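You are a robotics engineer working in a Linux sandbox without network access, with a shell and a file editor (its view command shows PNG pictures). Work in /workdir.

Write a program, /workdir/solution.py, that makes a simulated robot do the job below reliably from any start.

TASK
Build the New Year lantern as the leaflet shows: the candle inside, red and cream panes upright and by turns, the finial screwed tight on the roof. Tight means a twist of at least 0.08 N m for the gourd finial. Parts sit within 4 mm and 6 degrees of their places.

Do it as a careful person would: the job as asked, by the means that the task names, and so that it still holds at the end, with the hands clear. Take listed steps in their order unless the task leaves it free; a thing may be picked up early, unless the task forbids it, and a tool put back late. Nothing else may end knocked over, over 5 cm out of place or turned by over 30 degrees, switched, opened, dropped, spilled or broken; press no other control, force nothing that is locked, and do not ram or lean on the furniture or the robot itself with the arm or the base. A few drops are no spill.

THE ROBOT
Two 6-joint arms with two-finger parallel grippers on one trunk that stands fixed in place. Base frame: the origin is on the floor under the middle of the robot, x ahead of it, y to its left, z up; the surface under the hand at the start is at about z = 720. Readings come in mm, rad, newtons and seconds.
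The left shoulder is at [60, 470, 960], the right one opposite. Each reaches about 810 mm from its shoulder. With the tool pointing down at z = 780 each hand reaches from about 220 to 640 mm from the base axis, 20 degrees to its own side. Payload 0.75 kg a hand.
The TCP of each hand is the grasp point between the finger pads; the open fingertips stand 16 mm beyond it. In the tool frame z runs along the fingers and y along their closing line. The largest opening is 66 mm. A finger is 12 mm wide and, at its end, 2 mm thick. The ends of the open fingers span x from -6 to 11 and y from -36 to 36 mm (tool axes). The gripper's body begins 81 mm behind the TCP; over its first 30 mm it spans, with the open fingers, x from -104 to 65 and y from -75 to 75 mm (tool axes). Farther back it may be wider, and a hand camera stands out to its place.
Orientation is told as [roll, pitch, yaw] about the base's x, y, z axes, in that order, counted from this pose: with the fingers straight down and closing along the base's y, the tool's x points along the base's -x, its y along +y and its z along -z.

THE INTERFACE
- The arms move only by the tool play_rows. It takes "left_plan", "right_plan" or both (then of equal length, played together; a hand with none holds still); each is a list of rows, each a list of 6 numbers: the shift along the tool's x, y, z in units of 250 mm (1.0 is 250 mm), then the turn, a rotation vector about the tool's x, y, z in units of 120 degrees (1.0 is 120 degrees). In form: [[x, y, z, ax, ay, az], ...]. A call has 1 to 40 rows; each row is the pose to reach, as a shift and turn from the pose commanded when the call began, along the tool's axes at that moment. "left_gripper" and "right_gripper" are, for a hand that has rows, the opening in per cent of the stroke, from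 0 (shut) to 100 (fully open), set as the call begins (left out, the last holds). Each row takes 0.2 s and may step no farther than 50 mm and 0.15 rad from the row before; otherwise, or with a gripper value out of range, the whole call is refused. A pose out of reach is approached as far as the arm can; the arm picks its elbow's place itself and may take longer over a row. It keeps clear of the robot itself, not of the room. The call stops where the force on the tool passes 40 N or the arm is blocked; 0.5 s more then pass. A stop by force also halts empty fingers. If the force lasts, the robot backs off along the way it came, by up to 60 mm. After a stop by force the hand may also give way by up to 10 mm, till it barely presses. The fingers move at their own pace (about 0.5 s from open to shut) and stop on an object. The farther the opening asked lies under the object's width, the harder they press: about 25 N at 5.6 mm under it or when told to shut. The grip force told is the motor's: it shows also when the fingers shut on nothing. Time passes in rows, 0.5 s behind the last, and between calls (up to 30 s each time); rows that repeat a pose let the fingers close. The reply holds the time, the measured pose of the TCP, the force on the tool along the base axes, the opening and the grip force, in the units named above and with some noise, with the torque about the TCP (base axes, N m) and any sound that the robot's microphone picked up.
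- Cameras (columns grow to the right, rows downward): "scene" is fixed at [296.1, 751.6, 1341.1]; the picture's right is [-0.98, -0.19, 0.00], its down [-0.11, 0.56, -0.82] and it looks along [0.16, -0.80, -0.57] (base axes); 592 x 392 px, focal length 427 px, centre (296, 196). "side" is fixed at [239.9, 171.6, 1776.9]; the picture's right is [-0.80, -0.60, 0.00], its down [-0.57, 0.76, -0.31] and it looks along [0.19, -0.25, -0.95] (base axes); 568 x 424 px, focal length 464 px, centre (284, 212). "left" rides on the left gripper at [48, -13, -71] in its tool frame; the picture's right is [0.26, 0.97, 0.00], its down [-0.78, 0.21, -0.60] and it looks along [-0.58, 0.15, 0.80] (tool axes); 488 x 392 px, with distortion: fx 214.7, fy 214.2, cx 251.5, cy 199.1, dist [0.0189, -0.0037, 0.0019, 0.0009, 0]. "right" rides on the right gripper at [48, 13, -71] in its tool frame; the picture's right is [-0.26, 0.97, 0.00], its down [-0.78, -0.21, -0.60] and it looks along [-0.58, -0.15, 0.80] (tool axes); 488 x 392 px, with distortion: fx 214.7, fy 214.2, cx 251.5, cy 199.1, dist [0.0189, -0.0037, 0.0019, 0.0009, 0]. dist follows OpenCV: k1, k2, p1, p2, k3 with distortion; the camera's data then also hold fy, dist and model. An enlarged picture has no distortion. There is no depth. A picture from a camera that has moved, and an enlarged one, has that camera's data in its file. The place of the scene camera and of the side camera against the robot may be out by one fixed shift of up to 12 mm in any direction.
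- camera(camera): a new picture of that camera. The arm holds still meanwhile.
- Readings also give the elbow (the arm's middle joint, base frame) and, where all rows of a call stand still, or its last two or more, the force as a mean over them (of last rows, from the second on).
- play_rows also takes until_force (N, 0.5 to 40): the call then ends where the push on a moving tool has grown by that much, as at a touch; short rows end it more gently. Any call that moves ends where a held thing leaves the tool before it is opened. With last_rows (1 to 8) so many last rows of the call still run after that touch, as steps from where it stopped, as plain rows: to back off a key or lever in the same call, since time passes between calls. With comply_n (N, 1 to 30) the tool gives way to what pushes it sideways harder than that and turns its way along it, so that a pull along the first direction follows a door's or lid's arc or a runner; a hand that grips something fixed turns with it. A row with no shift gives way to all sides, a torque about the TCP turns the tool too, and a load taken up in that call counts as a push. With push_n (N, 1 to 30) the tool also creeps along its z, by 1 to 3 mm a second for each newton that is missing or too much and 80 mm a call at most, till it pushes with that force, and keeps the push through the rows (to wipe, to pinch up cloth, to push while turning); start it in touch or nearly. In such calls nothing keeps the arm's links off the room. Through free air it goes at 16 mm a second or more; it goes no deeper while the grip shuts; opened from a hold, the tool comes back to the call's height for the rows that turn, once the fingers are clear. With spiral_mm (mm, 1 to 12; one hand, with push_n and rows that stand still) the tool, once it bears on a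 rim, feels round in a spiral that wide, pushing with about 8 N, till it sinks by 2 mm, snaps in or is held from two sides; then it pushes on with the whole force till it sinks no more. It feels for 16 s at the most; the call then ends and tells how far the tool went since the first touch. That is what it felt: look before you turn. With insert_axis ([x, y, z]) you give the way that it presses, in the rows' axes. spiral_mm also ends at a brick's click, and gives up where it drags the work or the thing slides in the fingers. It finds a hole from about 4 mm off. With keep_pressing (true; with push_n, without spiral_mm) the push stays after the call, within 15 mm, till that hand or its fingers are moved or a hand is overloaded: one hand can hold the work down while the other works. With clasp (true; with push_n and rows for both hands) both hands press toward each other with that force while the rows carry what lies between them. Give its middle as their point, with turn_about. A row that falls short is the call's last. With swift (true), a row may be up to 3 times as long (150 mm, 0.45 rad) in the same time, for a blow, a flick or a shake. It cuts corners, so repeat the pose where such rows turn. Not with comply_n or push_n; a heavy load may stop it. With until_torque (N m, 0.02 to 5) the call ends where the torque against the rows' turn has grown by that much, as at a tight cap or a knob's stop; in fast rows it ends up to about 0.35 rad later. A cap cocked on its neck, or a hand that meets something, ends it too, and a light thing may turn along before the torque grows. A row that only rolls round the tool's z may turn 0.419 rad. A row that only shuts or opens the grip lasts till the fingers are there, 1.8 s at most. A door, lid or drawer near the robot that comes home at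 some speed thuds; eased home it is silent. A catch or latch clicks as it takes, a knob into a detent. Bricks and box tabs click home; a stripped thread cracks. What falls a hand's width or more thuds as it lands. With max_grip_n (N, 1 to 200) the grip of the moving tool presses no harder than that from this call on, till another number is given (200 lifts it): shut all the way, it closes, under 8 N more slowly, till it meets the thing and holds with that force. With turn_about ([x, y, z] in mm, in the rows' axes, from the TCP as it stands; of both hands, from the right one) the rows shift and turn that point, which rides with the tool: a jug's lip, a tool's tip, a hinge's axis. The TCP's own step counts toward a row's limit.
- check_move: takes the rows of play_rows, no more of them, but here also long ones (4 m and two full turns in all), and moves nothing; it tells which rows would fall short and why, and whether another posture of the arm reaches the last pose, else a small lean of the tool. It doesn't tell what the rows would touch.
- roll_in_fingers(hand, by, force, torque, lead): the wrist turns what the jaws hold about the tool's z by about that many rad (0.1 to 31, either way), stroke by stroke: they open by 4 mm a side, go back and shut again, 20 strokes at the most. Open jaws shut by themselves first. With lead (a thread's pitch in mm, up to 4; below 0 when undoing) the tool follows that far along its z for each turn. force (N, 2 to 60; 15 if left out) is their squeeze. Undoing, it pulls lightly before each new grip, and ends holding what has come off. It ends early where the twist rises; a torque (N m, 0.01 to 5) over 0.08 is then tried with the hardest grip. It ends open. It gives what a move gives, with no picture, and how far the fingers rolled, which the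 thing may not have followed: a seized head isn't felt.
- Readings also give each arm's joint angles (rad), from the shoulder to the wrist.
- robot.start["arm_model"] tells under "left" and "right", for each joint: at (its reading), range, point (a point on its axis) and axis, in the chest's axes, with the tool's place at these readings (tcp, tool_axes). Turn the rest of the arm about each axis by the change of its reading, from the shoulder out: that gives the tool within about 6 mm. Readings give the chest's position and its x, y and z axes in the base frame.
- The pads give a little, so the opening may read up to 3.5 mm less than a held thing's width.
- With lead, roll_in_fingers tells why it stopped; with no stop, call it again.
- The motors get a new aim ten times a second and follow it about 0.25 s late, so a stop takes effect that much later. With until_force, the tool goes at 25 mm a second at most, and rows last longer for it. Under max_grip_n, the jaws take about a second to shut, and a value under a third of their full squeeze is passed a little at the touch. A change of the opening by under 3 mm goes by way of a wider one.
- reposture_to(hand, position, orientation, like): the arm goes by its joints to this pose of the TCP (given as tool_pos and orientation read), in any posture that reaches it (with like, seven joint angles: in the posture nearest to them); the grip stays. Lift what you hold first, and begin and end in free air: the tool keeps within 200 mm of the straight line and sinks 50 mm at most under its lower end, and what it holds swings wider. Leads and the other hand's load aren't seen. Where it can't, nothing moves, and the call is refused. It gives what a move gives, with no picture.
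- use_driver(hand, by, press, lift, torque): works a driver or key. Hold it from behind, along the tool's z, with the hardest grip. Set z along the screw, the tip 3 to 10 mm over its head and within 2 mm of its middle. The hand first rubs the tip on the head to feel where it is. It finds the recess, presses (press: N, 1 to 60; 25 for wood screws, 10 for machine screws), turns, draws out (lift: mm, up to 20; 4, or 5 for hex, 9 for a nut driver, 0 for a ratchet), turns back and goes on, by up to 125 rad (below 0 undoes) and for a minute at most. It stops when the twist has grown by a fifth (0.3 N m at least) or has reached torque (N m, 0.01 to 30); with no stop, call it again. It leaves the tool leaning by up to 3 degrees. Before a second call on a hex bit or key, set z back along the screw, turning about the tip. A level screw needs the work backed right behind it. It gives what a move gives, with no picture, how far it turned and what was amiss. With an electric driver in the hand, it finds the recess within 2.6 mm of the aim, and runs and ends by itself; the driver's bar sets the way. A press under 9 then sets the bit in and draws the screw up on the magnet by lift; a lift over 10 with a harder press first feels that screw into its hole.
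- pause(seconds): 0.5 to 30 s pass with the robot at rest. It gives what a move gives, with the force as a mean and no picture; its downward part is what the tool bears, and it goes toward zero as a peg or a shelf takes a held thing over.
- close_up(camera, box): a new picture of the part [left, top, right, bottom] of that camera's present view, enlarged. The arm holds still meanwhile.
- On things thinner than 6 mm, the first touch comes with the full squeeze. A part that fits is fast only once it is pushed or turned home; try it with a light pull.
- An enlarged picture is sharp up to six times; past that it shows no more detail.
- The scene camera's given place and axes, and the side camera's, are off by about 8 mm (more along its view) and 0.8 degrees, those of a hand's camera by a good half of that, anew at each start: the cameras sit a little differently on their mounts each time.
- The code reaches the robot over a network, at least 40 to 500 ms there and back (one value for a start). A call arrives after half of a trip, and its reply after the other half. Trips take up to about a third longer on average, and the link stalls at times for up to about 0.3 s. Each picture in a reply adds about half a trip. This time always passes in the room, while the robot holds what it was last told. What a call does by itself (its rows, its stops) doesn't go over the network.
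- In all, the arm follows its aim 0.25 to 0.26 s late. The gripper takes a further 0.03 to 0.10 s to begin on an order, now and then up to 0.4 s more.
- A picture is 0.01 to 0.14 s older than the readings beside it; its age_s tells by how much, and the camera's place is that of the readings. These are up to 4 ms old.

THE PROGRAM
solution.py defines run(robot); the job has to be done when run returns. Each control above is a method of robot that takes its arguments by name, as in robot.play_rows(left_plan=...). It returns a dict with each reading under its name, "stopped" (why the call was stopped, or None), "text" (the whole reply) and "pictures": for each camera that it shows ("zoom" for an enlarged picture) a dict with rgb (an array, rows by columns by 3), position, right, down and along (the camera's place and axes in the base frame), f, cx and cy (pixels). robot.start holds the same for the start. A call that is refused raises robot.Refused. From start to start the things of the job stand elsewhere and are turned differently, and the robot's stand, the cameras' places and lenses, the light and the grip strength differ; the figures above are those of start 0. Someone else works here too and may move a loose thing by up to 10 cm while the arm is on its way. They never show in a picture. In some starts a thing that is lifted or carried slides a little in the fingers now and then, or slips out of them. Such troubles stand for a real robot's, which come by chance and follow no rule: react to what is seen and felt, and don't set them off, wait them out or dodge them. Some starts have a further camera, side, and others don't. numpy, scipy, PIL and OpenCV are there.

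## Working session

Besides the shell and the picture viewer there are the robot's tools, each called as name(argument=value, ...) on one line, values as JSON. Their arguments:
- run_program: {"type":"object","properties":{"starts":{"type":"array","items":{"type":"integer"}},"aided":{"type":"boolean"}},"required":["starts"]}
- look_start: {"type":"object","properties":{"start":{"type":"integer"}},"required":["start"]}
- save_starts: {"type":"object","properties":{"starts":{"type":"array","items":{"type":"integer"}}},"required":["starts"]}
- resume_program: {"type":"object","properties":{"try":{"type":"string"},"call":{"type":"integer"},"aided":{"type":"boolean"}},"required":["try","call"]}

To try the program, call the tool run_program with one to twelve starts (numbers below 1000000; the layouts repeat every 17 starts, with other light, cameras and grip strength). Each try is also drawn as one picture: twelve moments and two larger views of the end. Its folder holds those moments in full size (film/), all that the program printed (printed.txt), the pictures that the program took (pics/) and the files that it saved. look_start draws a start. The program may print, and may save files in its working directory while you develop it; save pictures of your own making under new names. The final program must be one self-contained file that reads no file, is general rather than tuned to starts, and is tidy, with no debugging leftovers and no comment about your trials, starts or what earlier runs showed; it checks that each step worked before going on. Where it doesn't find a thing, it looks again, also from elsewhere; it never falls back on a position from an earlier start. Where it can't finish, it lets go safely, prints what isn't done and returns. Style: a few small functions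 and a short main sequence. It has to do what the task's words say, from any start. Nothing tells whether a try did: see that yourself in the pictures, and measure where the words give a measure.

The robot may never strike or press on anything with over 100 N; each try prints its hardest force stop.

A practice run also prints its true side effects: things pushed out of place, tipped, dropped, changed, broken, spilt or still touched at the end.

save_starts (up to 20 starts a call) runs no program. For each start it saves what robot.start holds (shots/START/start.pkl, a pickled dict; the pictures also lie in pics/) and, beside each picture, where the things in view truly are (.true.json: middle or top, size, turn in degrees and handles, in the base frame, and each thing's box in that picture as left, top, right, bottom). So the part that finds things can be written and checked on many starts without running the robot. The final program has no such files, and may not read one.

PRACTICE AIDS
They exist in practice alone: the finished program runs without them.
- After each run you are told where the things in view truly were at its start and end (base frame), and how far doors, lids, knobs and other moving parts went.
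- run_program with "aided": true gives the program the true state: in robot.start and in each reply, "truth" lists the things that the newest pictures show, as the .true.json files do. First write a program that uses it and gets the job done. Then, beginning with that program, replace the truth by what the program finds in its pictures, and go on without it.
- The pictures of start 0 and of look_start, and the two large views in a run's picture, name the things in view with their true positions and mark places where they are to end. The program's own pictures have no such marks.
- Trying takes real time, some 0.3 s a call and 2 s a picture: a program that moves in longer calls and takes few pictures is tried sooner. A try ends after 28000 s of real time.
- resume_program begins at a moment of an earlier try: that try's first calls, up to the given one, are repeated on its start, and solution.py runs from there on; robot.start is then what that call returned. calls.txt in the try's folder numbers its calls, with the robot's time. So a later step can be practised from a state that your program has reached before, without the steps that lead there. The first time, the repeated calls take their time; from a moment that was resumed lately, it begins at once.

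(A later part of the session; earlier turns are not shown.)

```bash
cd /workdir && ls && wc -l src/*.py && cat dev/x_pane.py && ls runs
```

```text
__pycache__
dev
pics
runs
shots
solution.py
src
src_019
start0
tmp
  196 src/a_geometry.py
  112 src/b_parts.py
  148 src/c_vision.py
   86 src/d_world.py
  222 src/e_arm.py
  194 src/f_look.py
  104 src/g_moves.py
  408 src/h_job.py
   10 src/i_run.py
 1480 total

def place_pane(self, arm, thing, seat, mode):
    host = self.base
    if not self.take(arm, thing, self.plan_grasp(arm, thing, thing.kind.grasps, [host.pose @ seat], 60)):
        return False
    place = self.bring(arm, host, seat)
    self.set_in(arm, host, place)
    out = np.sign(place[:2, 0] @ place[:2, 3])
    if mode == 1:
        arm.held = None; thing.hang(None); arm.grip(8); arm.send([arm.command] * 5); arm.held = thing
    if mode == 2:
        target = place @ pose((0.8 * out, 0, -1)) @ turned(0.5 * DEG * out, Y)
        arm.glide(host.pose @ target @ inv(thing.T), free=False)
    if mode == 3:
        arm.held = None; thing.hang(None); arm.grip(0, max_grip_n=1); arm.send([arm.command] * 5); arm.grip(7.5, max_grip_n=200); arm.send([arm.command] * 5); arm.held = thing
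    log('MODE', mode, nm(self, thing), 'out', out)
    self.leave(arm, thing, host, place); thing.done = True
    log('PANE', mode, nm(self, thing), state(thing)); near(apply(thing.pose, thing.shape.ball[0]))
    return True
def state(thing):
    out = np.sign(thing.seat[:2, 0] @ thing.seat[:2, 3]); e = between(thing.seat, thing.T)
    return 'foot %.1f z %.1f lean %.1f middle %.1f' % (e[0] * out, e[2], e[4] / DEG * out, out * apply(inv(thing.seat) @ thing.T, 62 * Z)[0])
def survey(self, tag):
    panes = [t for t in self.all(RED, CREAM) if t.done]
    for t in panes: t.blur(doubt([0.5, 0.3, 0.2], [0.3, 2, 0.5]))
    for arm in self.arms:
        self.view(arm, self.base.pose[:3, 3] + 70 * Z, 330, 25)
    for arm in self.arms:
        self.look(arm, panes[0], self.base, *panes[1:], wide=True)
    log('SURVEY', tag, [(nm(self, t), state(t)) for t in panes]); audit(self, tag)
def panes(self):
    self.observe(self.left, 70); n = int(abs(self.robot.start['left_tool_pos'][0]) * 10)
    seats = [turned((k + 0.5) * SIXTH) @ pose((SLOT, 0, 20)) for k in range(6)]
    for i, seat in enumerate(sorted(seats, key=lambda seat: -apart(self.base.pose @ seat, self.right.shoulder))):
        thing = min((t for t in self.all(RED, CREAM) if not t.done), key=lambda t: 2 * t.pose[0, 3] + abs(t.pose[1, 3]))
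        self.persist(lambda arm, thing: place_pane(self, arm, thing, seat, (n + i) % 4), self.right, thing)
    survey(self, 'a')
    for tag in 'bc':
        for _ in range(5): self.robot.pause(seconds=30)
        survey(self, tag)
Job.panes = panes
def run(robot):
    steps(fresh(Spy(robot)), ['get_ready', 'draw_base_near', 'panes', 'fetch_finial'])
002_start0
003_start14
003_start2
004_start2
005_start5
006_start5
007_start0
008_start13
008_start4
008_start7
009_start7
010_start0
010_start13
010_start5
011_start0
011_start5
012_start0
013_start0
014_start0
015_start0
016_start0
017_start0
018_start0
019_start1
019_start11
019_start13
019_start14
019_start2
019_start3
019_start4
019_start5
019_start6
019_start7
019_start8
019_start9
020_start0
020_start10
020_start13
020_start16
020_start4
020_start5
020_start6
020_start7
```

```bash
cd /workdir && cat src/a_geometry.py src/b_parts.py src/c_vision.py
```

```text
"""Builds the New Year lantern: candle, posts, red panes, cream panes, crown, roof, finial.

Every part has a wire model that is fitted to enlarged pictures. One Kalman filter holds the
places of the parts together with the errors of the arms and cameras, so each picture both
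finds a part and calibrates the hand that looks at it. Lengths are in mm, angles in rad.
"""
from collections import namedtuple
from functools import cached_property, lru_cache

import cv2
import numpy as np
from scipy.spatial import ConvexHull
from scipy.spatial.transform import Rotation

TABLE = 720.0
DEG = np.pi / 180
SIXTH = np.pi / 3
X, Y, Z = np.eye(3)


class Trouble(Exception):
    """A step did not work."""


class Slipped(Trouble):
    """The held thing has left the fingers."""


# ---------------------------------------------------------------- poses

def spin(vector):
    return cv2.Rodrigues(np.asarray(vector, float))[0]


def rotvec(R):
    return Rotation.from_matrix(R).as_rotvec()


def pose(place=(0, 0, 0), R=np.eye(3)):
    T = np.eye(4)
    T[:3, :3], T[:3, 3] = R, place
    return T


def turned(angle, axis=Z):
    return pose(R=spin(angle * axis))


def inv(T):
    return pose(-T[:3, :3].T @ T[:3, 3], T[:3, :3].T)


def apply(T, points):
    return np.asarray(points, float) @ T[:3, :3].T + T[:3, 3]


def nudge(step):
    return pose(step[:3], spin(step[3:]))


def between(A, B):
    """The shift and turn that lead from pose A to pose B, in A's axes."""
    D = inv(A) @ B
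    return np.r_[D[:3, 3], rotvec(D[:3, :3])]


def adjoint(T):
    R = T[:3, :3]
    return np.block([[R, np.cross(T[:3, 3], R.T).T], [np.zeros((3, 3)), R]])


def raised(T, height):
    return pose(height * Z) @ T


def unit(v):
    return v / (np.linalg.norm(v, axis=-1, keepdims=True) + 1e-12)


def length(v):
    return float(np.linalg.norm(v))


def heading(v):
    return float(np.arctan2(v[1], v[0]))


def within(A, B, near):
    return (np.abs(between(A, B)) < near).all()


def apart(A, B):
    """The level distance between two poses."""
    return length((A - B)[:2, 3])


def lean(T):
    return float(np.arccos(np.clip(T[2, 2], -1, 1)))


# ---------------------------------------------------------------- wire models

def circle(radius, z, n=32, at=(0, 0)):
    a = np.arange(n) * 2 * np.pi / n
    radius *= 1 + 0.65 * (1 - np.cos(np.pi / n)) * (n > 6)
    return np.c_[at[0] + radius * np.cos(a), at[1] + radius * np.sin(a), np.full(n, float(z))]


def lathe(profile, n=32, at=(0, 0)):
    return np.vstack([circle(r, z, n, at) for r, z in profile])


def block(xs, ys, zs):
    return np.array([[x, y, z] for x in xs for y in ys for z in zs], float)


class Shape:
    """Convex solids, which hide what lies behind them, and sample points on their edges.

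    A row holds a point, its edge's direction, the normals of the two faces that meet there,
    whether it shows as a crease, the sign of the step in brightness across it, and a weight.
    """

    def __init__(self, step=2.5):
        self.step, self.solids, self.wires, self.rows = step, [], [], np.zeros((0, 15))

    def line(self, a, b, n1, n2, crease=True, sign=0, weight=1.0):
        a, b = np.asarray(a, float), np.asarray(b, float)
        n = max(1, round(length(b - a) / self.step))
        rest = np.r_[unit(b - a), n1, n2, crease, sign, weight * length(b - a) / n / self.step]
        points = a + (np.arange(n)[:, None] + 0.5) / n * (b - a)
        self.rows = np.vstack([self.rows, np.c_[points, np.tile(rest, (n, 1))]])

    def solid(self, points, keep=lambda a, b: True, **style):
        hull = ConvexHull(points)
        middle = points.mean(0)
        radius = np.linalg.norm(points - middle, axis=1).max()
        self.solids.append((np.unique(hull.equations.round(5), axis=0), middle, radius))
        for i, (corners, neighbours) in enumerate(zip(hull.simplices, hull.neighbors)):
            for k, j in enumerate(neighbours):
                n1, n2 = hull.equations[i, :3], hull.equations[j, :3]
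                a, b = points[np.delete(corners, k)]
                if j > i and n1 @ n2 < 0.9999:
                    self.wires.append(np.linspace(a, b, 2 + int(length(b - a) / 6)))
                    if keep and keep(a, b):
                        self.line(a, b, n1, n2, n1 @ n2 < 0.8, **style)

    def mark(self, points, normal=Z, **style):
        """A closed line drawn on a face, anticlockwise; sign 1 is brighter within."""
        for a, b in zip(points, np.roll(points, -1, 0)):
            self.line(a, b, normal, normal, **style)

    @cached_property
    def cloud(self):
        """Points some 6 mm apart on all edges."""
        points = np.vstack(self.wires)
        return points[np.unique(np.round(points / 6), axis=0, return_index=True)[1]]

    @cached_property
    def ball(self):
        middle = (self.cloud.min(0) + self.cloud.max(0)) / 2
        return middle, np.linalg.norm(self.cloud - middle, axis=1).max() + 4

    def hides(self, points, eye, grow=0.0):
        hidden, rays = np.zeros(len(points), bool), eye - points
        ways = unit(rays)

        def passing(middle, radius):
            arm = middle - points
            return (arm * arm).sum(1) - (arm * ways).sum(1) ** 2 < (radius + 2 * grow + 1) ** 2

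        for planes, middle, radius in self.solids if passing(*self.ball).any() else ():
            near = np.flatnonzero(passing(middle, radius) & ~hidden)
            rate = rays[near] @ planes[:, :3].T + 1e-12
            t = -(points[near] @ planes[:, :3].T + planes[:, 3] - grow) / rate
            enter, leave = np.where(rate < 0, t, 0).max(1), np.where(rate >= 0, t, 1).min(1)
            hidden[near] = np.maximum(enter, 0) < np.minimum(leave, 1)
        return hidden

    def gap(self, other, T, far=40.0):
        """About how far the other shape, at pose T in this one's axes, keeps from it; far at most."""
        gap = far
        if length(apply(T, other.ball[0]) - self.ball[0]) < self.ball[1] + other.ball[1] + far:
            for shape, points in (self, apply(T, other.cloud)), (other, apply(inv(T), self.cloud)):
                for planes, middle, radius in shape.solids:
                    near = points[((points - middle) ** 2).sum(1) < (radius + far) ** 2]
                    gap = (near @ planes[:, :3].T + planes[:, 3]).max(1).min(initial=gap)
        return gap


def above(z):
    return lambda a, b: max(a[2], b[2]) > z


def upright(a, b):
    return abs(a[2] - b[2]) > 0.01


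# ---------------------------------------------------------------- the parts and the gripper

SOCKET = 70.0          # from the lantern's axis to a post
SLOT = 60.62           # from the lantern's axis to a pane
PAD = np.array([3.0, 0, 10])   # the middle of the finger pads in the tool's axes


def base_shape():
    s = Shape()
    s.solid(lathe([(86, 13.6), (86, 19.4)], 6))
    for k in range(6):
        corner, side = turned(k * SIXTH), turned((k + 0.5) * SIXTH)
        s.solid(apply(corner, lathe([(8.34, 19.4), (8.34, 38)], 24, (SOCKET, 0))), above(20))
        s.mark(apply(corner, circle(4.11, 38, 16, (SOCKET, 0))), sign=-1, weight=2)
        for wall in (SLOT - 6.89, SLOT + 3.89):
            s.solid(apply(side, block([wall, wall + 3], [-25.1, 25.1], [19.4, 34.44])),
                    lambda a, b: min(a[2], b[2]) > 20, weight=0.5)
    s.mark(circle(23.22, 26.8), sign=1)
    s.mark(circle(19.75, 26.8), sign=-1)
    return s


def candle_shape():
    s = Shape(2)
    s.solid(lathe([(19, 0), (19, 52.5)]))
    s.solid(lathe([(1.8, 52.5), (4.65, 59.2), (0.6, 73)], 12), upright, weight=2)
    return s


def post_shape():
    s = Shape(2)
    for end in pose(), pose((0, 0, 144), spin(np.pi * X)):
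        for profile in [(1.9, 0), (3.76, 4.5), (3.76, 17)], [(6.2, 17), (6.2, 25), (5, 27)]:
            level = apply(end, profile[0][1] * Z)[2]
            s.solid(apply(end, lathe(profile, 16)), lambda a, b: upright(a, b) or abs(a[2] - level) < 0.01)
        s.solid(apply(end, lathe([(5, 27), (6.14, 30), (5.42, 33)], 16)), upright)
    s.solid(lathe([(5.42, 33), (5.42, 111)], 16), upright, weight=0.6)
    return s


def pane_shape(coins):
    s = Shape()
    s.solid(block([-2.5, 2.5], [-24.85, 24.85], [0, 124]))
    for face in (turned(way) @ pose((2.5, 0, 0), np.c_[Y, Z, X]) for way in (0, np.pi)):
        frames = [(21.6, 16, 120, 1)] + [(18.65, 20.4, 116.8, 1), (17.6, 21.5, 115.7, -1)] * coins
        for y, low, high, sign in frames:
            corners = [[-y, low, 0], [y, low, 0], [y, high, 0], [-y, high, 0]]
            s.mark(apply(face, corners), face[:3, 2], sign=sign, weight=0.6 if coins else 1)
        for radius, z in [(8.7, 95), (12.5, 71.5), (8.7, 48.1)] * coins:
            s.mark(apply(face, circle(radius, 0, 24, (0, z))), face[:3, 2], sign=1)
    return s


def crown_shape():
    s = Shape()
    for k in range(6):
        corner, side = turned(k * SIXTH), turned((k + 0.5) * SIXTH)
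        s.solid(apply(corner, lathe([(9.2, 0), (9.2, 18)], 24, (SOCKET, 0))))
        s.mark(apply(corner, circle(5, 18, 16, (SOCKET, 0))), sign=-1, weight=2)
        tab = np.vstack([block([78], [-2.7, 2.7], [3, 12.4]), block([92.2], [-2.7, 2.7], [7.3, 16.7])])
        s.solid(apply(corner, tab), weight=0.4)
        s.solid(apply(side, block([SLOT - 5.9, SLOT + 5.9], [-29, 29], [1.3, 17.8])), lambda a, b: length(a - b) > 20)
    return s


def roof_shape():
    s = Shape()
    tiers = [(88, 13), (57.5, 22.8), (34.7, 35.1), (14, 54.8)]
    s.solid(lathe([(60, 0), (60, 13)], 6), None)
    s.mark(circle(*tiers[0], 6))
    for low, high in zip(tiers, tiers[1:]):
        s.solid(lathe([low, high], 6), None)
        for k in range(6):
            for way in -1, 1:
                rib = apply(turned(k * SIXTH), [[r, 0.77 * way, z + 1] for r, z in (low, high)])
                s.line(*rib[::way], Z, Z, sign=1, weight=0.5)
    s.solid(lathe([(11.7, 54.8), (11.7, 68.6)], 24), above(56), weight=2)
    s.solid(lathe([(3, 68.6), (3, 80), (2, 81)], 12), above(70), weight=2)
    return s


def finial_shape():
    s = Shape(1.5)
    s.solid(lathe([(12.3, 0), (12.3, 17.7), (6.3, 24.7)], 24))
    s.solid(lathe([(6.3, 24.7), (8.1, 31.5), (1.5, 37.5)], 16), upright)
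    return s


@lru_cache(None)
def gripper_shape(opening, camera_side=0):
    """The hand in the tool's axes; with a camera_side (1 or -1), the camera's case too."""
    s = Shape(2)
    for way in -1, 1:
        def finger(points):
            return (points + [0, opening / 2, 0]) * [1, way, 1]
        wedge = np.vstack([block([-1.8, 8.2], [-0.1, 1.55], [15.45]), block([-22.2, 18.6], [5.75, 27], [-39.4])])
        s.solid(finger(wedge), above(0), sign=-1)
        knuckle = [block([-22, 22], [6, 28], [-39.4]), block([-27, 33], [7, 30], [-47, -66]), block([-24, 24], [9, 40], [-95])]
        s.solid(finger(np.vstack(knuckle)), None)
    s.solid(np.vstack([block([-26, 22], [-75, 75], [-81, -105]), block([-35, 30], [-25, 25], [-81, -215])]), None)
    s.solid(block([-104, -35], [-23, 23], [-88, -132]), None)
    if camera_side:
        s.solid(block([30, 65], [2 * camera_side, 26 * camera_side], [-68, -94]), None)
    return s


def solid_shape(points):
    s = Shape()
    s.solid(points, None)
    return s


# ---------------------------------------------------------------- fitting models to pictures

class View:
    """An undistorted picture; points are given in its camera's axes."""

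    def __init__(self, picture):
        self.f, self.centre = picture['f'], np.array([picture['cx'], picture['cy']]) - 0.5
        self.image = cv2.GaussianBlur(picture['rgb'].astype(np.float32), (0, 0), 0.8)
        self.size = np.array(self.image.shape[1::-1])
        self.maps = {}

    def pixel(self, points):
        return self.centre + self.f * points[..., :2] / np.maximum(points[..., 2:], 1)

    def shows(self, points, margin=3):
        uv = self.pixel(points)
        return (points[..., 2] > 15) & (uv > margin).all(-1) & (uv < self.size - 1 - margin).all(-1)

    def sample(self, uv):
        uv = uv.astype(np.float32)
        return cv2.remap(self.image, uv[..., 0], uv[..., 1], cv2.INTER_LINEAR, borderMode=cv2.BORDER_REPLICATE)

    def tint(self, name, points):
        """From 0 to 1, how well the picture has the colour red, gold or pale at these points."""
        if name not in self.maps:
            r, g, b = np.log(self.image + 14).transpose(2, 0, 1)
            red, gold = r - g - 0.5 * (g - b), g - b - 0.5 * (r - g)
            self.maps['red'], self.maps['gold'] = np.clip((red - 0.1) / 0.2, 0, 1), np.clip((gold - 0.45) / 0.25, 0, 1)
            self.maps['pale'] = (1 - self.maps['red']) * (1 - self.maps['gold']) * (g > np.median(g) - 0.5)
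        i, j = np.moveaxis(np.clip(np.round(self.pixel(points)), 0, self.size - 1).astype(int), -1, 0)
        return self.maps[name][j, i] * self.shows(points)

    def edge_maps(self, cell):
        """How clearly an edge faces each of 16 ways (and of 8, sign aside), at 1/cell size."""
        if cell not in self.maps:
            small = np.log(cv2.resize(self.image, None, fx=1 / cell, fy=1 / cell, interpolation=cv2.INTER_AREA) + 14)
            gx, gy = cv2.Sobel(small, -1, 1, 0) / 8, cv2.Sobel(small, -1, 0, 1) / 8
            total, maps = (gx * gx + gy * gy).mean(2) + 0.03 ** 2, []
            for a in np.arange(16) * np.pi / 8:
                g = gx * np.float32(np.cos(a)) + gy * np.float32(np.sin(a))
                maps.append(cv2.GaussianBlur(((g * g).mean(2) / total) ** 2 * (g.mean(2) > 0), (0, 0), 0.8))
            maps = np.array(maps)
            maps[:, [0, -1]] = maps[:, :, [0, -1]] = 0
            self.maps[cell] = np.concatenate([maps, maps[:8] + maps[8:]])
        return self.maps[cell]


class Outline:
    """The edge points of a shape that a view shows, with the shape at pose T in the camera's axes."""

    def __init__(self, view, shape, T, blockers=(), every=1):
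        rows, eye = shape.rows[::every], inv(T)[:3, 3]
        sight = unit(eye - rows[:, :3])
        f1, f2 = (sight * rows[:, 6:9]).sum(1), (sight * rows[:, 9:12]).sum(1)
        rim = f1 * f2 < 0
        ok = (rim | (rows[:, 12] > 0) & (np.minimum(f1, f2) > 0.05)) & view.shows(apply(T, rows[:, :3]))
        ok[ok] = ~shape.hides(rows[ok, :3], eye, -0.2)
        for other, T_other, grow in blockers:
            ok[ok] = ~other.hides(apply(inv(T_other) @ T, rows[ok, :3]), inv(T_other)[:3, 3], grow)
        rows, rim = rows[ok], rim[ok]
        self.local, self.points = rows[:, :3], apply(T, rows[:, :3])
        self.uv = view.pixel(self.points)
        along = view.pixel(self.points + 0.1 * rows[:, 3:6] @ T[:3, :3].T) - self.uv
        outward = view.pixel(self.points + 0.05 * (rows[:, 6:9] + rows[:, 9:12]) @ T[:3, :3].T) - self.uv
        self.normal = unit(np.c_[along[:, 1], -along[:, 0]])
        self.normal[rim & ((outward * self.normal).sum(1) > 0)] *= -1
        self.sign = rows[:, 13] * (rim | (rows[:, 6:9] == rows[:, 9:12]).all(1))
        self.weight = rows[:, 14] * np.linalg.norm(along, axis=1) * self.points[:, 2] / (0.1 * view.f)
        self.amount = float(self.weight.sum() * shape.step * every)

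    def moved(self, steps):
        return self.local + steps[:, None, :3] + np.cross(steps[:, None, 3:], self.local)


def edges_near(view, line, reach):
    """For each outline point, the offsets of the picture's edges along its normal, and their clearness."""
    steps = np.arange(-reach - 2, reach + 2.01, 0.5)
    across = line.uv[:, None] + steps[None, :, None] * line.normal[:, None]
    tangent = line.normal[:, None, ::-1] * [-1, 1]
    colour = sum(view.sample(across + k * tangent) for k in (-1.2, 0, 1.2)) / 3
    slope = (colour[:, 4:] - colour[:, :-4]) / 2
    contrast = (slope / ((colour[:, 4:] + colour[:, :-4]) / 2 + 14))[:, 1:-1]
    size = np.sqrt((slope * slope).mean(2))
    a, b, c = size[:, :-2], size[:, 1:-1], size[:, 2:]
    peak = (b > a) & (b >= c)
    energy = (contrast * contrast).mean(2) * np.where(line.sign[:, None] * contrast.mean(2) < 0, 0.02, 1)
    clear = peak * energy / (energy + 0.035 ** 2) * np.sqrt(b / (size.max(1, keepdims=True) + 1e-6))
    return steps[3:-3] + 0.25 * (a - c) / np.where(peak, a - 2 * b + c, -1), clear


def fit(view, shape, T, prior, spread, blockers=(), reaches=(8, 5, 3, 2, 2)):
    """Draws the outline onto the picture's edges, from pose T, held to prior by the covariance spread.

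    Gives the pose, the share of the outline that lies on edges, and the information gained.
    """
    hold = np.linalg.inv(spread)
    for reach in reaches:
        line = Outline(view, shape, T, blockers)
        if line.amount < 20:
            return T, 0.0, np.zeros((6, 6))
        offset, clear = edges_near(view, line, reach)
        pull = np.c_[line.normal * view.f, -(line.normal * (line.uv - view.centre)).sum(1)]
        pull = pull / line.points[:, 2:] @ T[:3, :3]
        J = np.c_[pull, np.cross(line.local, pull)]
        gone, step = between(prior, T), np.zeros(6)
        for width in reach * np.array([0.7, 0.5, 0.4, 0.33, 0.33]):
            vote = clear * np.exp(-0.5 * ((offset - (J @ step)[:, None]) / width) ** 2)
            total = vote.sum(1)
            trust = line.weight * total / (total + 0.15) / (2 + 2 * width ** 2)
            info = (J.T * trust) @ J
            step = np.linalg.solve(info + hold, (J.T * trust) @ ((vote * offset).sum(1) / (total + 1e-9)) - hold @ gone)
        T = T @ nudge(step)
    hit = (clear * np.exp(-0.5 * ((offset - (J @ step)[:, None]) / 1.2) ** 2)).max(1)
    return T, float(hit @ line.weight / line.weight.sum()), info


def sweep(view, line, T, steps, cell):
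    """The share of the outline that lies on edges, at pose T moved by each of these steps."""
    maps = view.edge_maps(cell)
    way = np.round(np.arctan2(line.normal[:, 1], line.normal[:, 0]) * 8 / np.pi).astype(int)
    way = np.where(line.sign == 0, 16 + way % 8, (way + 8 * (line.sign < 0)) % 16)
    uv = (view.pixel(apply(T, line.moved(steps))) + 0.5) / cell
    uv = np.clip(uv, 0, np.array(maps.shape[:0:-1]) - 1).astype(int)
    return maps[way, uv[..., 1], uv[..., 0]] @ line.weight / line.weight.sum()


SCATTER = np.random.default_rng(0).normal(size=(2000, 6)) * np.linspace(0, 1, 2000)[:, None] ** 0.25 * 1.5


def track(view, shape, T, spread, blockers):
    """Fits a shape that is expected at pose T; the greater the doubt, the wider it first looks round."""
    line = Outline(view, shape, T, blockers, 1 + len(shape.rows) // 400)
    if line.amount < 20:
        return T, 0.0, np.zeros((6, 6))
    steps = SCATTER @ np.linalg.cholesky(spread).T
    stray = ((view.pixel(apply(T, line.moved(steps[::20]))) - line.uv) * line.normal).sum(2).std(0).max()
    best = fit(view, shape, T, T, spread, blockers)
    if best[1] < (0.5 if stray < 2 else 0.72):
        cell = int(np.clip(stray / 5, 2, 8))
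        scores = sweep(view, line, T, steps, cell) * (1 - 0.006 * (SCATTER ** 2).sum(1))
        for step in steps[np.argsort(-scores)[:5]]:
            found = fit(view, shape, T @ nudge(step), T, spread, blockers, (3 * cell + 4, 2 * cell + 3, 6, 4, 3, 2, 2))
            best = found if found[1] > best[1] + 0.01 else best
            if best[1] > 0.75:
                break
    return best
```

```bash
cd /workdir && cat src/d_world.py src/e_arm.py
```

```text
# ---------------------------------------------------------------- what is known, and how well

def doubt(shift, turn):
    """Standard deviations of a pose, from mm and degrees (one number or three of each)."""
    return np.r_[np.ones(3) * shift, np.ones(3) * turn * DEG]


class Filter:
    """A Kalman filter over the small errors of all frames."""
    SIZE = 162

    def __init__(self):
        self.P, self.frames, self.used = np.zeros((self.SIZE, self.SIZE)), [], 0

    def enrol(self, frame, size):
        self.frames.append(frame)
        self.used += size
        return slice(self.used - size, self.used)

    def relate(self, a, b):
        """Frame b's pose in a's axes, how it depends on the errors, and its covariance."""
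        (Ta, Ja), (Tb, Jb) = locate(a), locate(b)
        T = inv(Ta) @ Tb
        J = Jb - adjoint(inv(T)) @ Ja
        return T, J, J @ self.P @ J.T

    def correct(self, a, b, found, info, noise):
        """Takes in that b was fitted at this pose in a's axes."""
        T, J, spread = self.relate(a, b)
        spread, gain = spread + noise, self.P @ J.T
        miss = between(T, found)
        self.absorb(gain @ np.linalg.solve(spread, miss))
        rest = between(self.relate(a, b)[0], found) - noise @ np.linalg.solve(spread, miss)
        self.absorb(gain @ np.linalg.solve(spread, rest))
        self.P -= gain @ np.linalg.solve(np.eye(6) + info @ spread, info) @ gain.T
        self.P = (self.P + self.P.T) / 2

    def absorb(self, step):
        for frame in self.frames:
            frame.absorb(step[frame.slot])


def locate(frame):
    """A frame's pose in the base frame (None is that frame itself), and how it depends on the errors."""
    return frame.locate() if frame else (pose(), np.zeros((6, Filter.SIZE)))


class Frame:
    """A pose T in the axes of a parent frame (of the robot's base, if it has none)."""

    def __init__(self, known, parent, T, sigmas):
        self.known, self.slot = known, known.enrol(self, 6)
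        self.put(parent, T, sigmas)

    def put(self, parent, T, sigmas, pivot=None):
        """Forgets all about the frame and sets it anew."""
        self.parent, self.T = parent, T
        self.known.P[self.slot] = self.known.P[:, self.slot] = 0
        self.blur(sigmas, pivot)

    def blur(self, sigmas, pivot=None):
        """Adds doubt, about the frame itself or a pivot given in the parent's axes."""
        A = adjoint(inv(self.T) @ (self.T if pivot is None else pivot)) * sigmas
        self.known.P[self.slot, self.slot] += A @ A.T

    def hang(self, parent):
        """Changes the parent and keeps what is known."""
        self.T, J, _ = self.known.relate(parent, self)
        self.parent, P = parent, self.known.P
        P[self.slot] = J @ P
        P[:, self.slot] = P @ J.T

    def absorb(self, step):
        self.T = self.T @ nudge(step)

    def locate(self):
        T, J = locate(self.parent)
        J = adjoint(inv(self.T)) @ J
        J[:, self.slot] += np.eye(6)
        return T @ self.T, J

    @property
    def pose(self):
        return self.parent.pose @ self.T if self.parent else self.T


# ---------------------------------------------------------------- the arms

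UPPER, FORE, HAND = 305.9, 300.0, 200.0
DOWN = turned(np.pi, Y)


def forward(q):
    """The tool's pose in the shoulder's axes, and each joint's axis and a point on it."""
    R, point, axes, points = np.eye(3), np.zeros(3), [], []
    for angle, axis, link in zip(q, (Z, Y, Y, Z, Y, Z), (0, UPPER, FORE, 0, HAND, 0)):
        axes.append(R @ axis)
        points.append(point)
        R = R @ spin(angle * axis)
        point = point + link * R[:, 2]
    return pose(point, R), np.array(axes), np.array(points)


def inverse(T):
    """The joint angles, elbow up, for a tool pose in the shoulder's axes."""
    wrist = T[:3, 3] - HAND * T[:3, 2]
    bend = np.arccos(np.clip((wrist @ wrist - UPPER ** 2 - FORE ** 2) / (2 * UPPER * FORE), -1, 1))
    rise = np.arctan2(length(wrist[:2]), wrist[2]) - np.arctan2(FORE * np.sin(bend), UPPER + FORE * np.cos(bend))
    M = (spin(heading(wrist) * Z) @ spin((rise + bend) * Y)).T @ T[:3, :3]
    way = 1 if M[0, 2] >= 0 else -1
    return np.array([heading(wrist), rise, bend, np.arctan2(way * M[1, 2], way * M[0, 2]),
                     way * np.arccos(np.clip(M[2, 2], -1, 1)), np.arctan2(way * M[2, 1], -way * M[2, 0])])


def strain(q):
    """0 for an easy posture, growing toward the limits of the joints, infinite beyond them."""
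    if not (q[1] < 1.41 and 0.25 < q[2] < 2.6 and abs(q[3]) < 1.3 and 0.13 < q[4] < 2.08 and abs(q[5]) < 2.7):
        return np.inf
    near_limits = np.maximum([q[1] - 1.28, 0.85 - q[2], 0.5 - q[2], 0.5 - q[4], 0.25 - q[4]], 0) @ [20, 4, 10, 2, 8]
    return near_limits + 0.2 * (abs(q[3]) + abs(q[5]))


def camera_pose(picture):
    axes = np.c_[picture['right'], picture['down'], picture['along']]
    return pose(picture['position'], Rotation.from_matrix(axes).as_matrix())


def eased(n):
    t = np.arange(1, n + 1) / n
    return t * t * (3 - 2 * t)


class Links:
    """The arm from shoulder to tool, with the errors of its joints: offsets, and sag under its weight."""

    def __init__(self, known, stand):
        self.stand, self.slot = stand, known.enrol(self, 12)
        self.errors, self.read = np.zeros(12), np.zeros(6)
        known.P[self.slot, self.slot] = np.diag(np.repeat([0.03, 0.008], 6) ** 2)

    def absorb(self, step):
        self.errors += step

    @staticmethod
    def load(q):
        T, axes, points = forward(q)
        return -np.cross(axes, apply(T, -130 * Z) - points)[:, 2] / [400, 400, 300, 70, 70, 70]

    def true(self, read):
        return read + self.errors[:6] + self.errors[6:] * self.load(read)

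    def reading(self, q):
        return q - self.errors[:6] - self.errors[6:] * self.load(q - self.errors[:6])

    def locate(self):
        (S, J), (T, axes, points) = self.stand.locate(), forward(self.true(self.read))
        joints = np.vstack([(np.cross(axes, T[:3, 3] - points) @ T[:3, :3]).T, (axes @ T[:3, :3]).T])
        J = adjoint(inv(T)) @ J
        J[:, self.slot] = np.c_[joints, joints * self.load(self.read)]
        return S @ T, J

    @property
    def pose(self):
        return self.stand.pose @ forward(self.true(self.read))[0]


class Arm:
    """Brings the true tool to a pose, leading each soft joint by what its friction holds it back."""
    SLOP = doubt(0.45, 0.12)
    HEAVY = np.array([0, 1, 1, 0, 0, 0])
    SAG, PLAY = np.array([[0, 20.2, 7.2, 3.3, 3.3, 0], [2.3, 16.5, 6.5, 2.6, 3.5, 2.5]]) / 1e3

    def __init__(self, robot, known, side):
        self.robot, self.known, self.side, self.held = robot, known, side, None
        self.sign = 1 if side == 'left' else -1
        self.shoulder = pose(robot.start['chest position'] + np.array(robot.start['arm_model'][side]['point'][1]))
        self.links = Links(known, Frame(known, None, self.shoulder, doubt(1.0, 0.2)))
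        self.hand = Frame(known, self.links, pose(), self.SLOP)
        self.note(robot.start)
        self.camera = Frame(known, self.hand, inv(self.told) @ camera_pose(robot.start['pictures'][side]), doubt(4.0, 0.5))
        self.sag, self.play, self.command = self.SAG, self.PLAY, self.told

    def note(self, reply):
        """Takes in the readings; the slop wanders the more, the farther the tool has gone."""
        self.reply, self.width, before = reply, reply[self.side + '_grip_width'], self.links.pose
        turn = Rotation.from_euler('xyz', reply[self.side + '_orientation']).as_matrix()
        self.told = pose(reply[self.side + '_tool_pos'], turn) @ DOWN
        self.links.read = inverse(inv(self.shoulder) @ self.told)
        gone = between(before, self.links.pose)
        keep = np.exp(-(length(gone[:3]) + 200 * length(gone[3:])) / 250)
        self.hand.T = nudge(keep * between(pose(), self.hand.T))
        self.known.P[self.hand.slot] *= keep
        self.known.P[:, self.hand.slot] *= keep
        self.hand.blur(self.SLOP * np.sqrt(1 - keep ** 2))

    @property
    def pose(self):
        return self.hand.pose

    def joints(self, T):
        return inverse(inv(self.links.stand.T) @ T @ inv(self.hand.T))

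    def tool(self, q):
        return self.links.stand.T @ forward(q)[0] @ self.hand.T

    def strain(self, T):
        return strain(self.links.reading(self.joints(T)))

    def radial(self, point, tilt=0.0, turn=0.0):
        """The tool at a point, its fingers leaning away from the shoulder by tilt."""
        return pose(point) @ turned(heading(point - self.shoulder[:3, 3]) + turn) @ turned(np.pi - tilt, Y)

    def shape(self, opening=None, case=True):
        return gripper_shape(round(self.width if opening is None else opening), -self.sign * case)

    def anchor(self):
        """Makes the commanded pose known again, which rows count from."""
        self.command = self.shoulder @ forward(self.links.read - self.sag * Links.load(self.links.read))[0]
        angles = Rotation.from_matrix((self.command @ inv(DOWN))[:3, :3]).as_euler('xyz')
        try:
            self.note(self.robot.reposture_to(hand=self.side, position=self.command[:3, 3].tolist(), orientation=angles.tolist(),
                                              like=list(self.reply[self.side + '_joint angles'])))
        except self.robot.Refused:
            self.command = self.told

    def play_rows(self, rows, **options):
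        """Plays rows in mm and rad; tells whether the arm stopped short."""
        width, plan = self.width, (np.array(rows) / np.repeat([250, 120 * DEG], 3)).tolist()
        self.note(self.robot.play_rows(**{self.side + '_plan': plan}, **options))
        self.command, text = self.command @ nudge(rows[-1]), self.reply['text']
        stopped = bool(self.reply['stopped']) or 'hand out of reach' in text
        if stopped:
            self.anchor()
        if self.held and (self.width < 0.6 * width - 1 or 'left the tool' in text):
            raise Slipped('the %s slipped out' % self.held.kind.name)
        return stopped

    def send(self, commands, opening=None, **options):
        """Goes through these commanded poses; tells whether the arm stopped short."""
        steps, last = [], self.command
        for T in commands:
            gone = between(last, T)
            n = 1 + int(max(length(gone[:3]) / 46, length(gone[3:]) / 0.14))
            steps += [last @ nudge(gone * (i + 1) / n) for i in range(n)]
            last = T
        if opening is not None:
            options[self.side + '_gripper'] = float(np.clip(opening / 0.66, 0, 100))
        while steps:
            rows = [between(self.command, T) for T in steps[:40]]
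            rows = rows[:next((i for i, row in enumerate(rows) if length(row[3:]) > 2.8), 40)]
            if self.play_rows(rows, **options):
                return True
            steps = steps[len(rows):]
        return False

    def follow(self, path, opening=None, free=True, **options):
        """Goes through these true joint angles, one a row. In free air it learns the joints' lag.

        A joint is led while it moves and let go at the end, or it would creep on.
        """
        last, way, commands = self.links.read, np.zeros(6), []
        for q in path:
            q, load = self.links.reading(q), Links.load(q)
            moving = np.abs(q - last) > 5e-4
            way, last = np.where(moving, np.sign(q - last), way), np.where(moving, q, last)
            rest = q - self.sag * load
            commands.append(rest + way * self.play * np.where(self.HEAVY, load, 1))
        commands += [commands[-1], rest]
        stopped = self.send([self.shoulder @ forward(q)[0] for q in commands], opening, **options)
        if free and not stopped:
            miss = 0.1 * np.clip(self.links.read - q, -0.005, 0.005) * abs(way) * self.HEAVY
            self.sag = np.clip(self.sag + miss, 0.7 * self.SAG, 1.3 * self.SAG)
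            self.play = np.clip(self.play - way * miss, 0.7 * self.PLAY, 1.3 * self.PLAY)
        return stopped

    def line(self, A, B, step=25.0):
        gone = between(A, B)
        n = 2 + int(1.5 * max(length(gone[:3]), 300 * length(gone[3:])) / step)
        return [self.joints(A @ nudge(gone * t)) for t in eased(n)]

    def arc(self, A, B, step=40.0):
        a, b = self.joints(A), self.joints(B)
        n = 2 + int(1.5 * np.abs((b - a) * [550, 550, 400, 250, 300, 300]).max() / step)
        return [a + (b - a) * t for t in eased(n)]

    def glide(self, T, step=10.0, **options):
        return self.follow(self.line(self.pose, T, step), **options)

    def roll(self, angle, step=0.4, **options):
        """Turns the wrist alone."""
        turns = np.linspace(0, angle, 2 + int(abs(angle) / step))[1:]
        self.play_rows(np.outer(turns, [0, 0, 0, 0, 0, 1]), **options)

    def twist(self, steps):
        """Rolls on in small steps; gives the mean torque read after them."""
        readings = []
        for _ in range(steps):
            self.roll(0.04)
            readings.append(self.reply[self.side + '_wrist_torque'][2])
        return np.mean(readings)

    def grip(self, opening, **options):
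        return self.send([self.command] * 3, opening, **options)

    def picture(self, box=(0, 0, 488, 392)):
        return View(self.robot.close_up(camera=self.side, box=[int(v) for v in box])['pictures']['zoom'])
```

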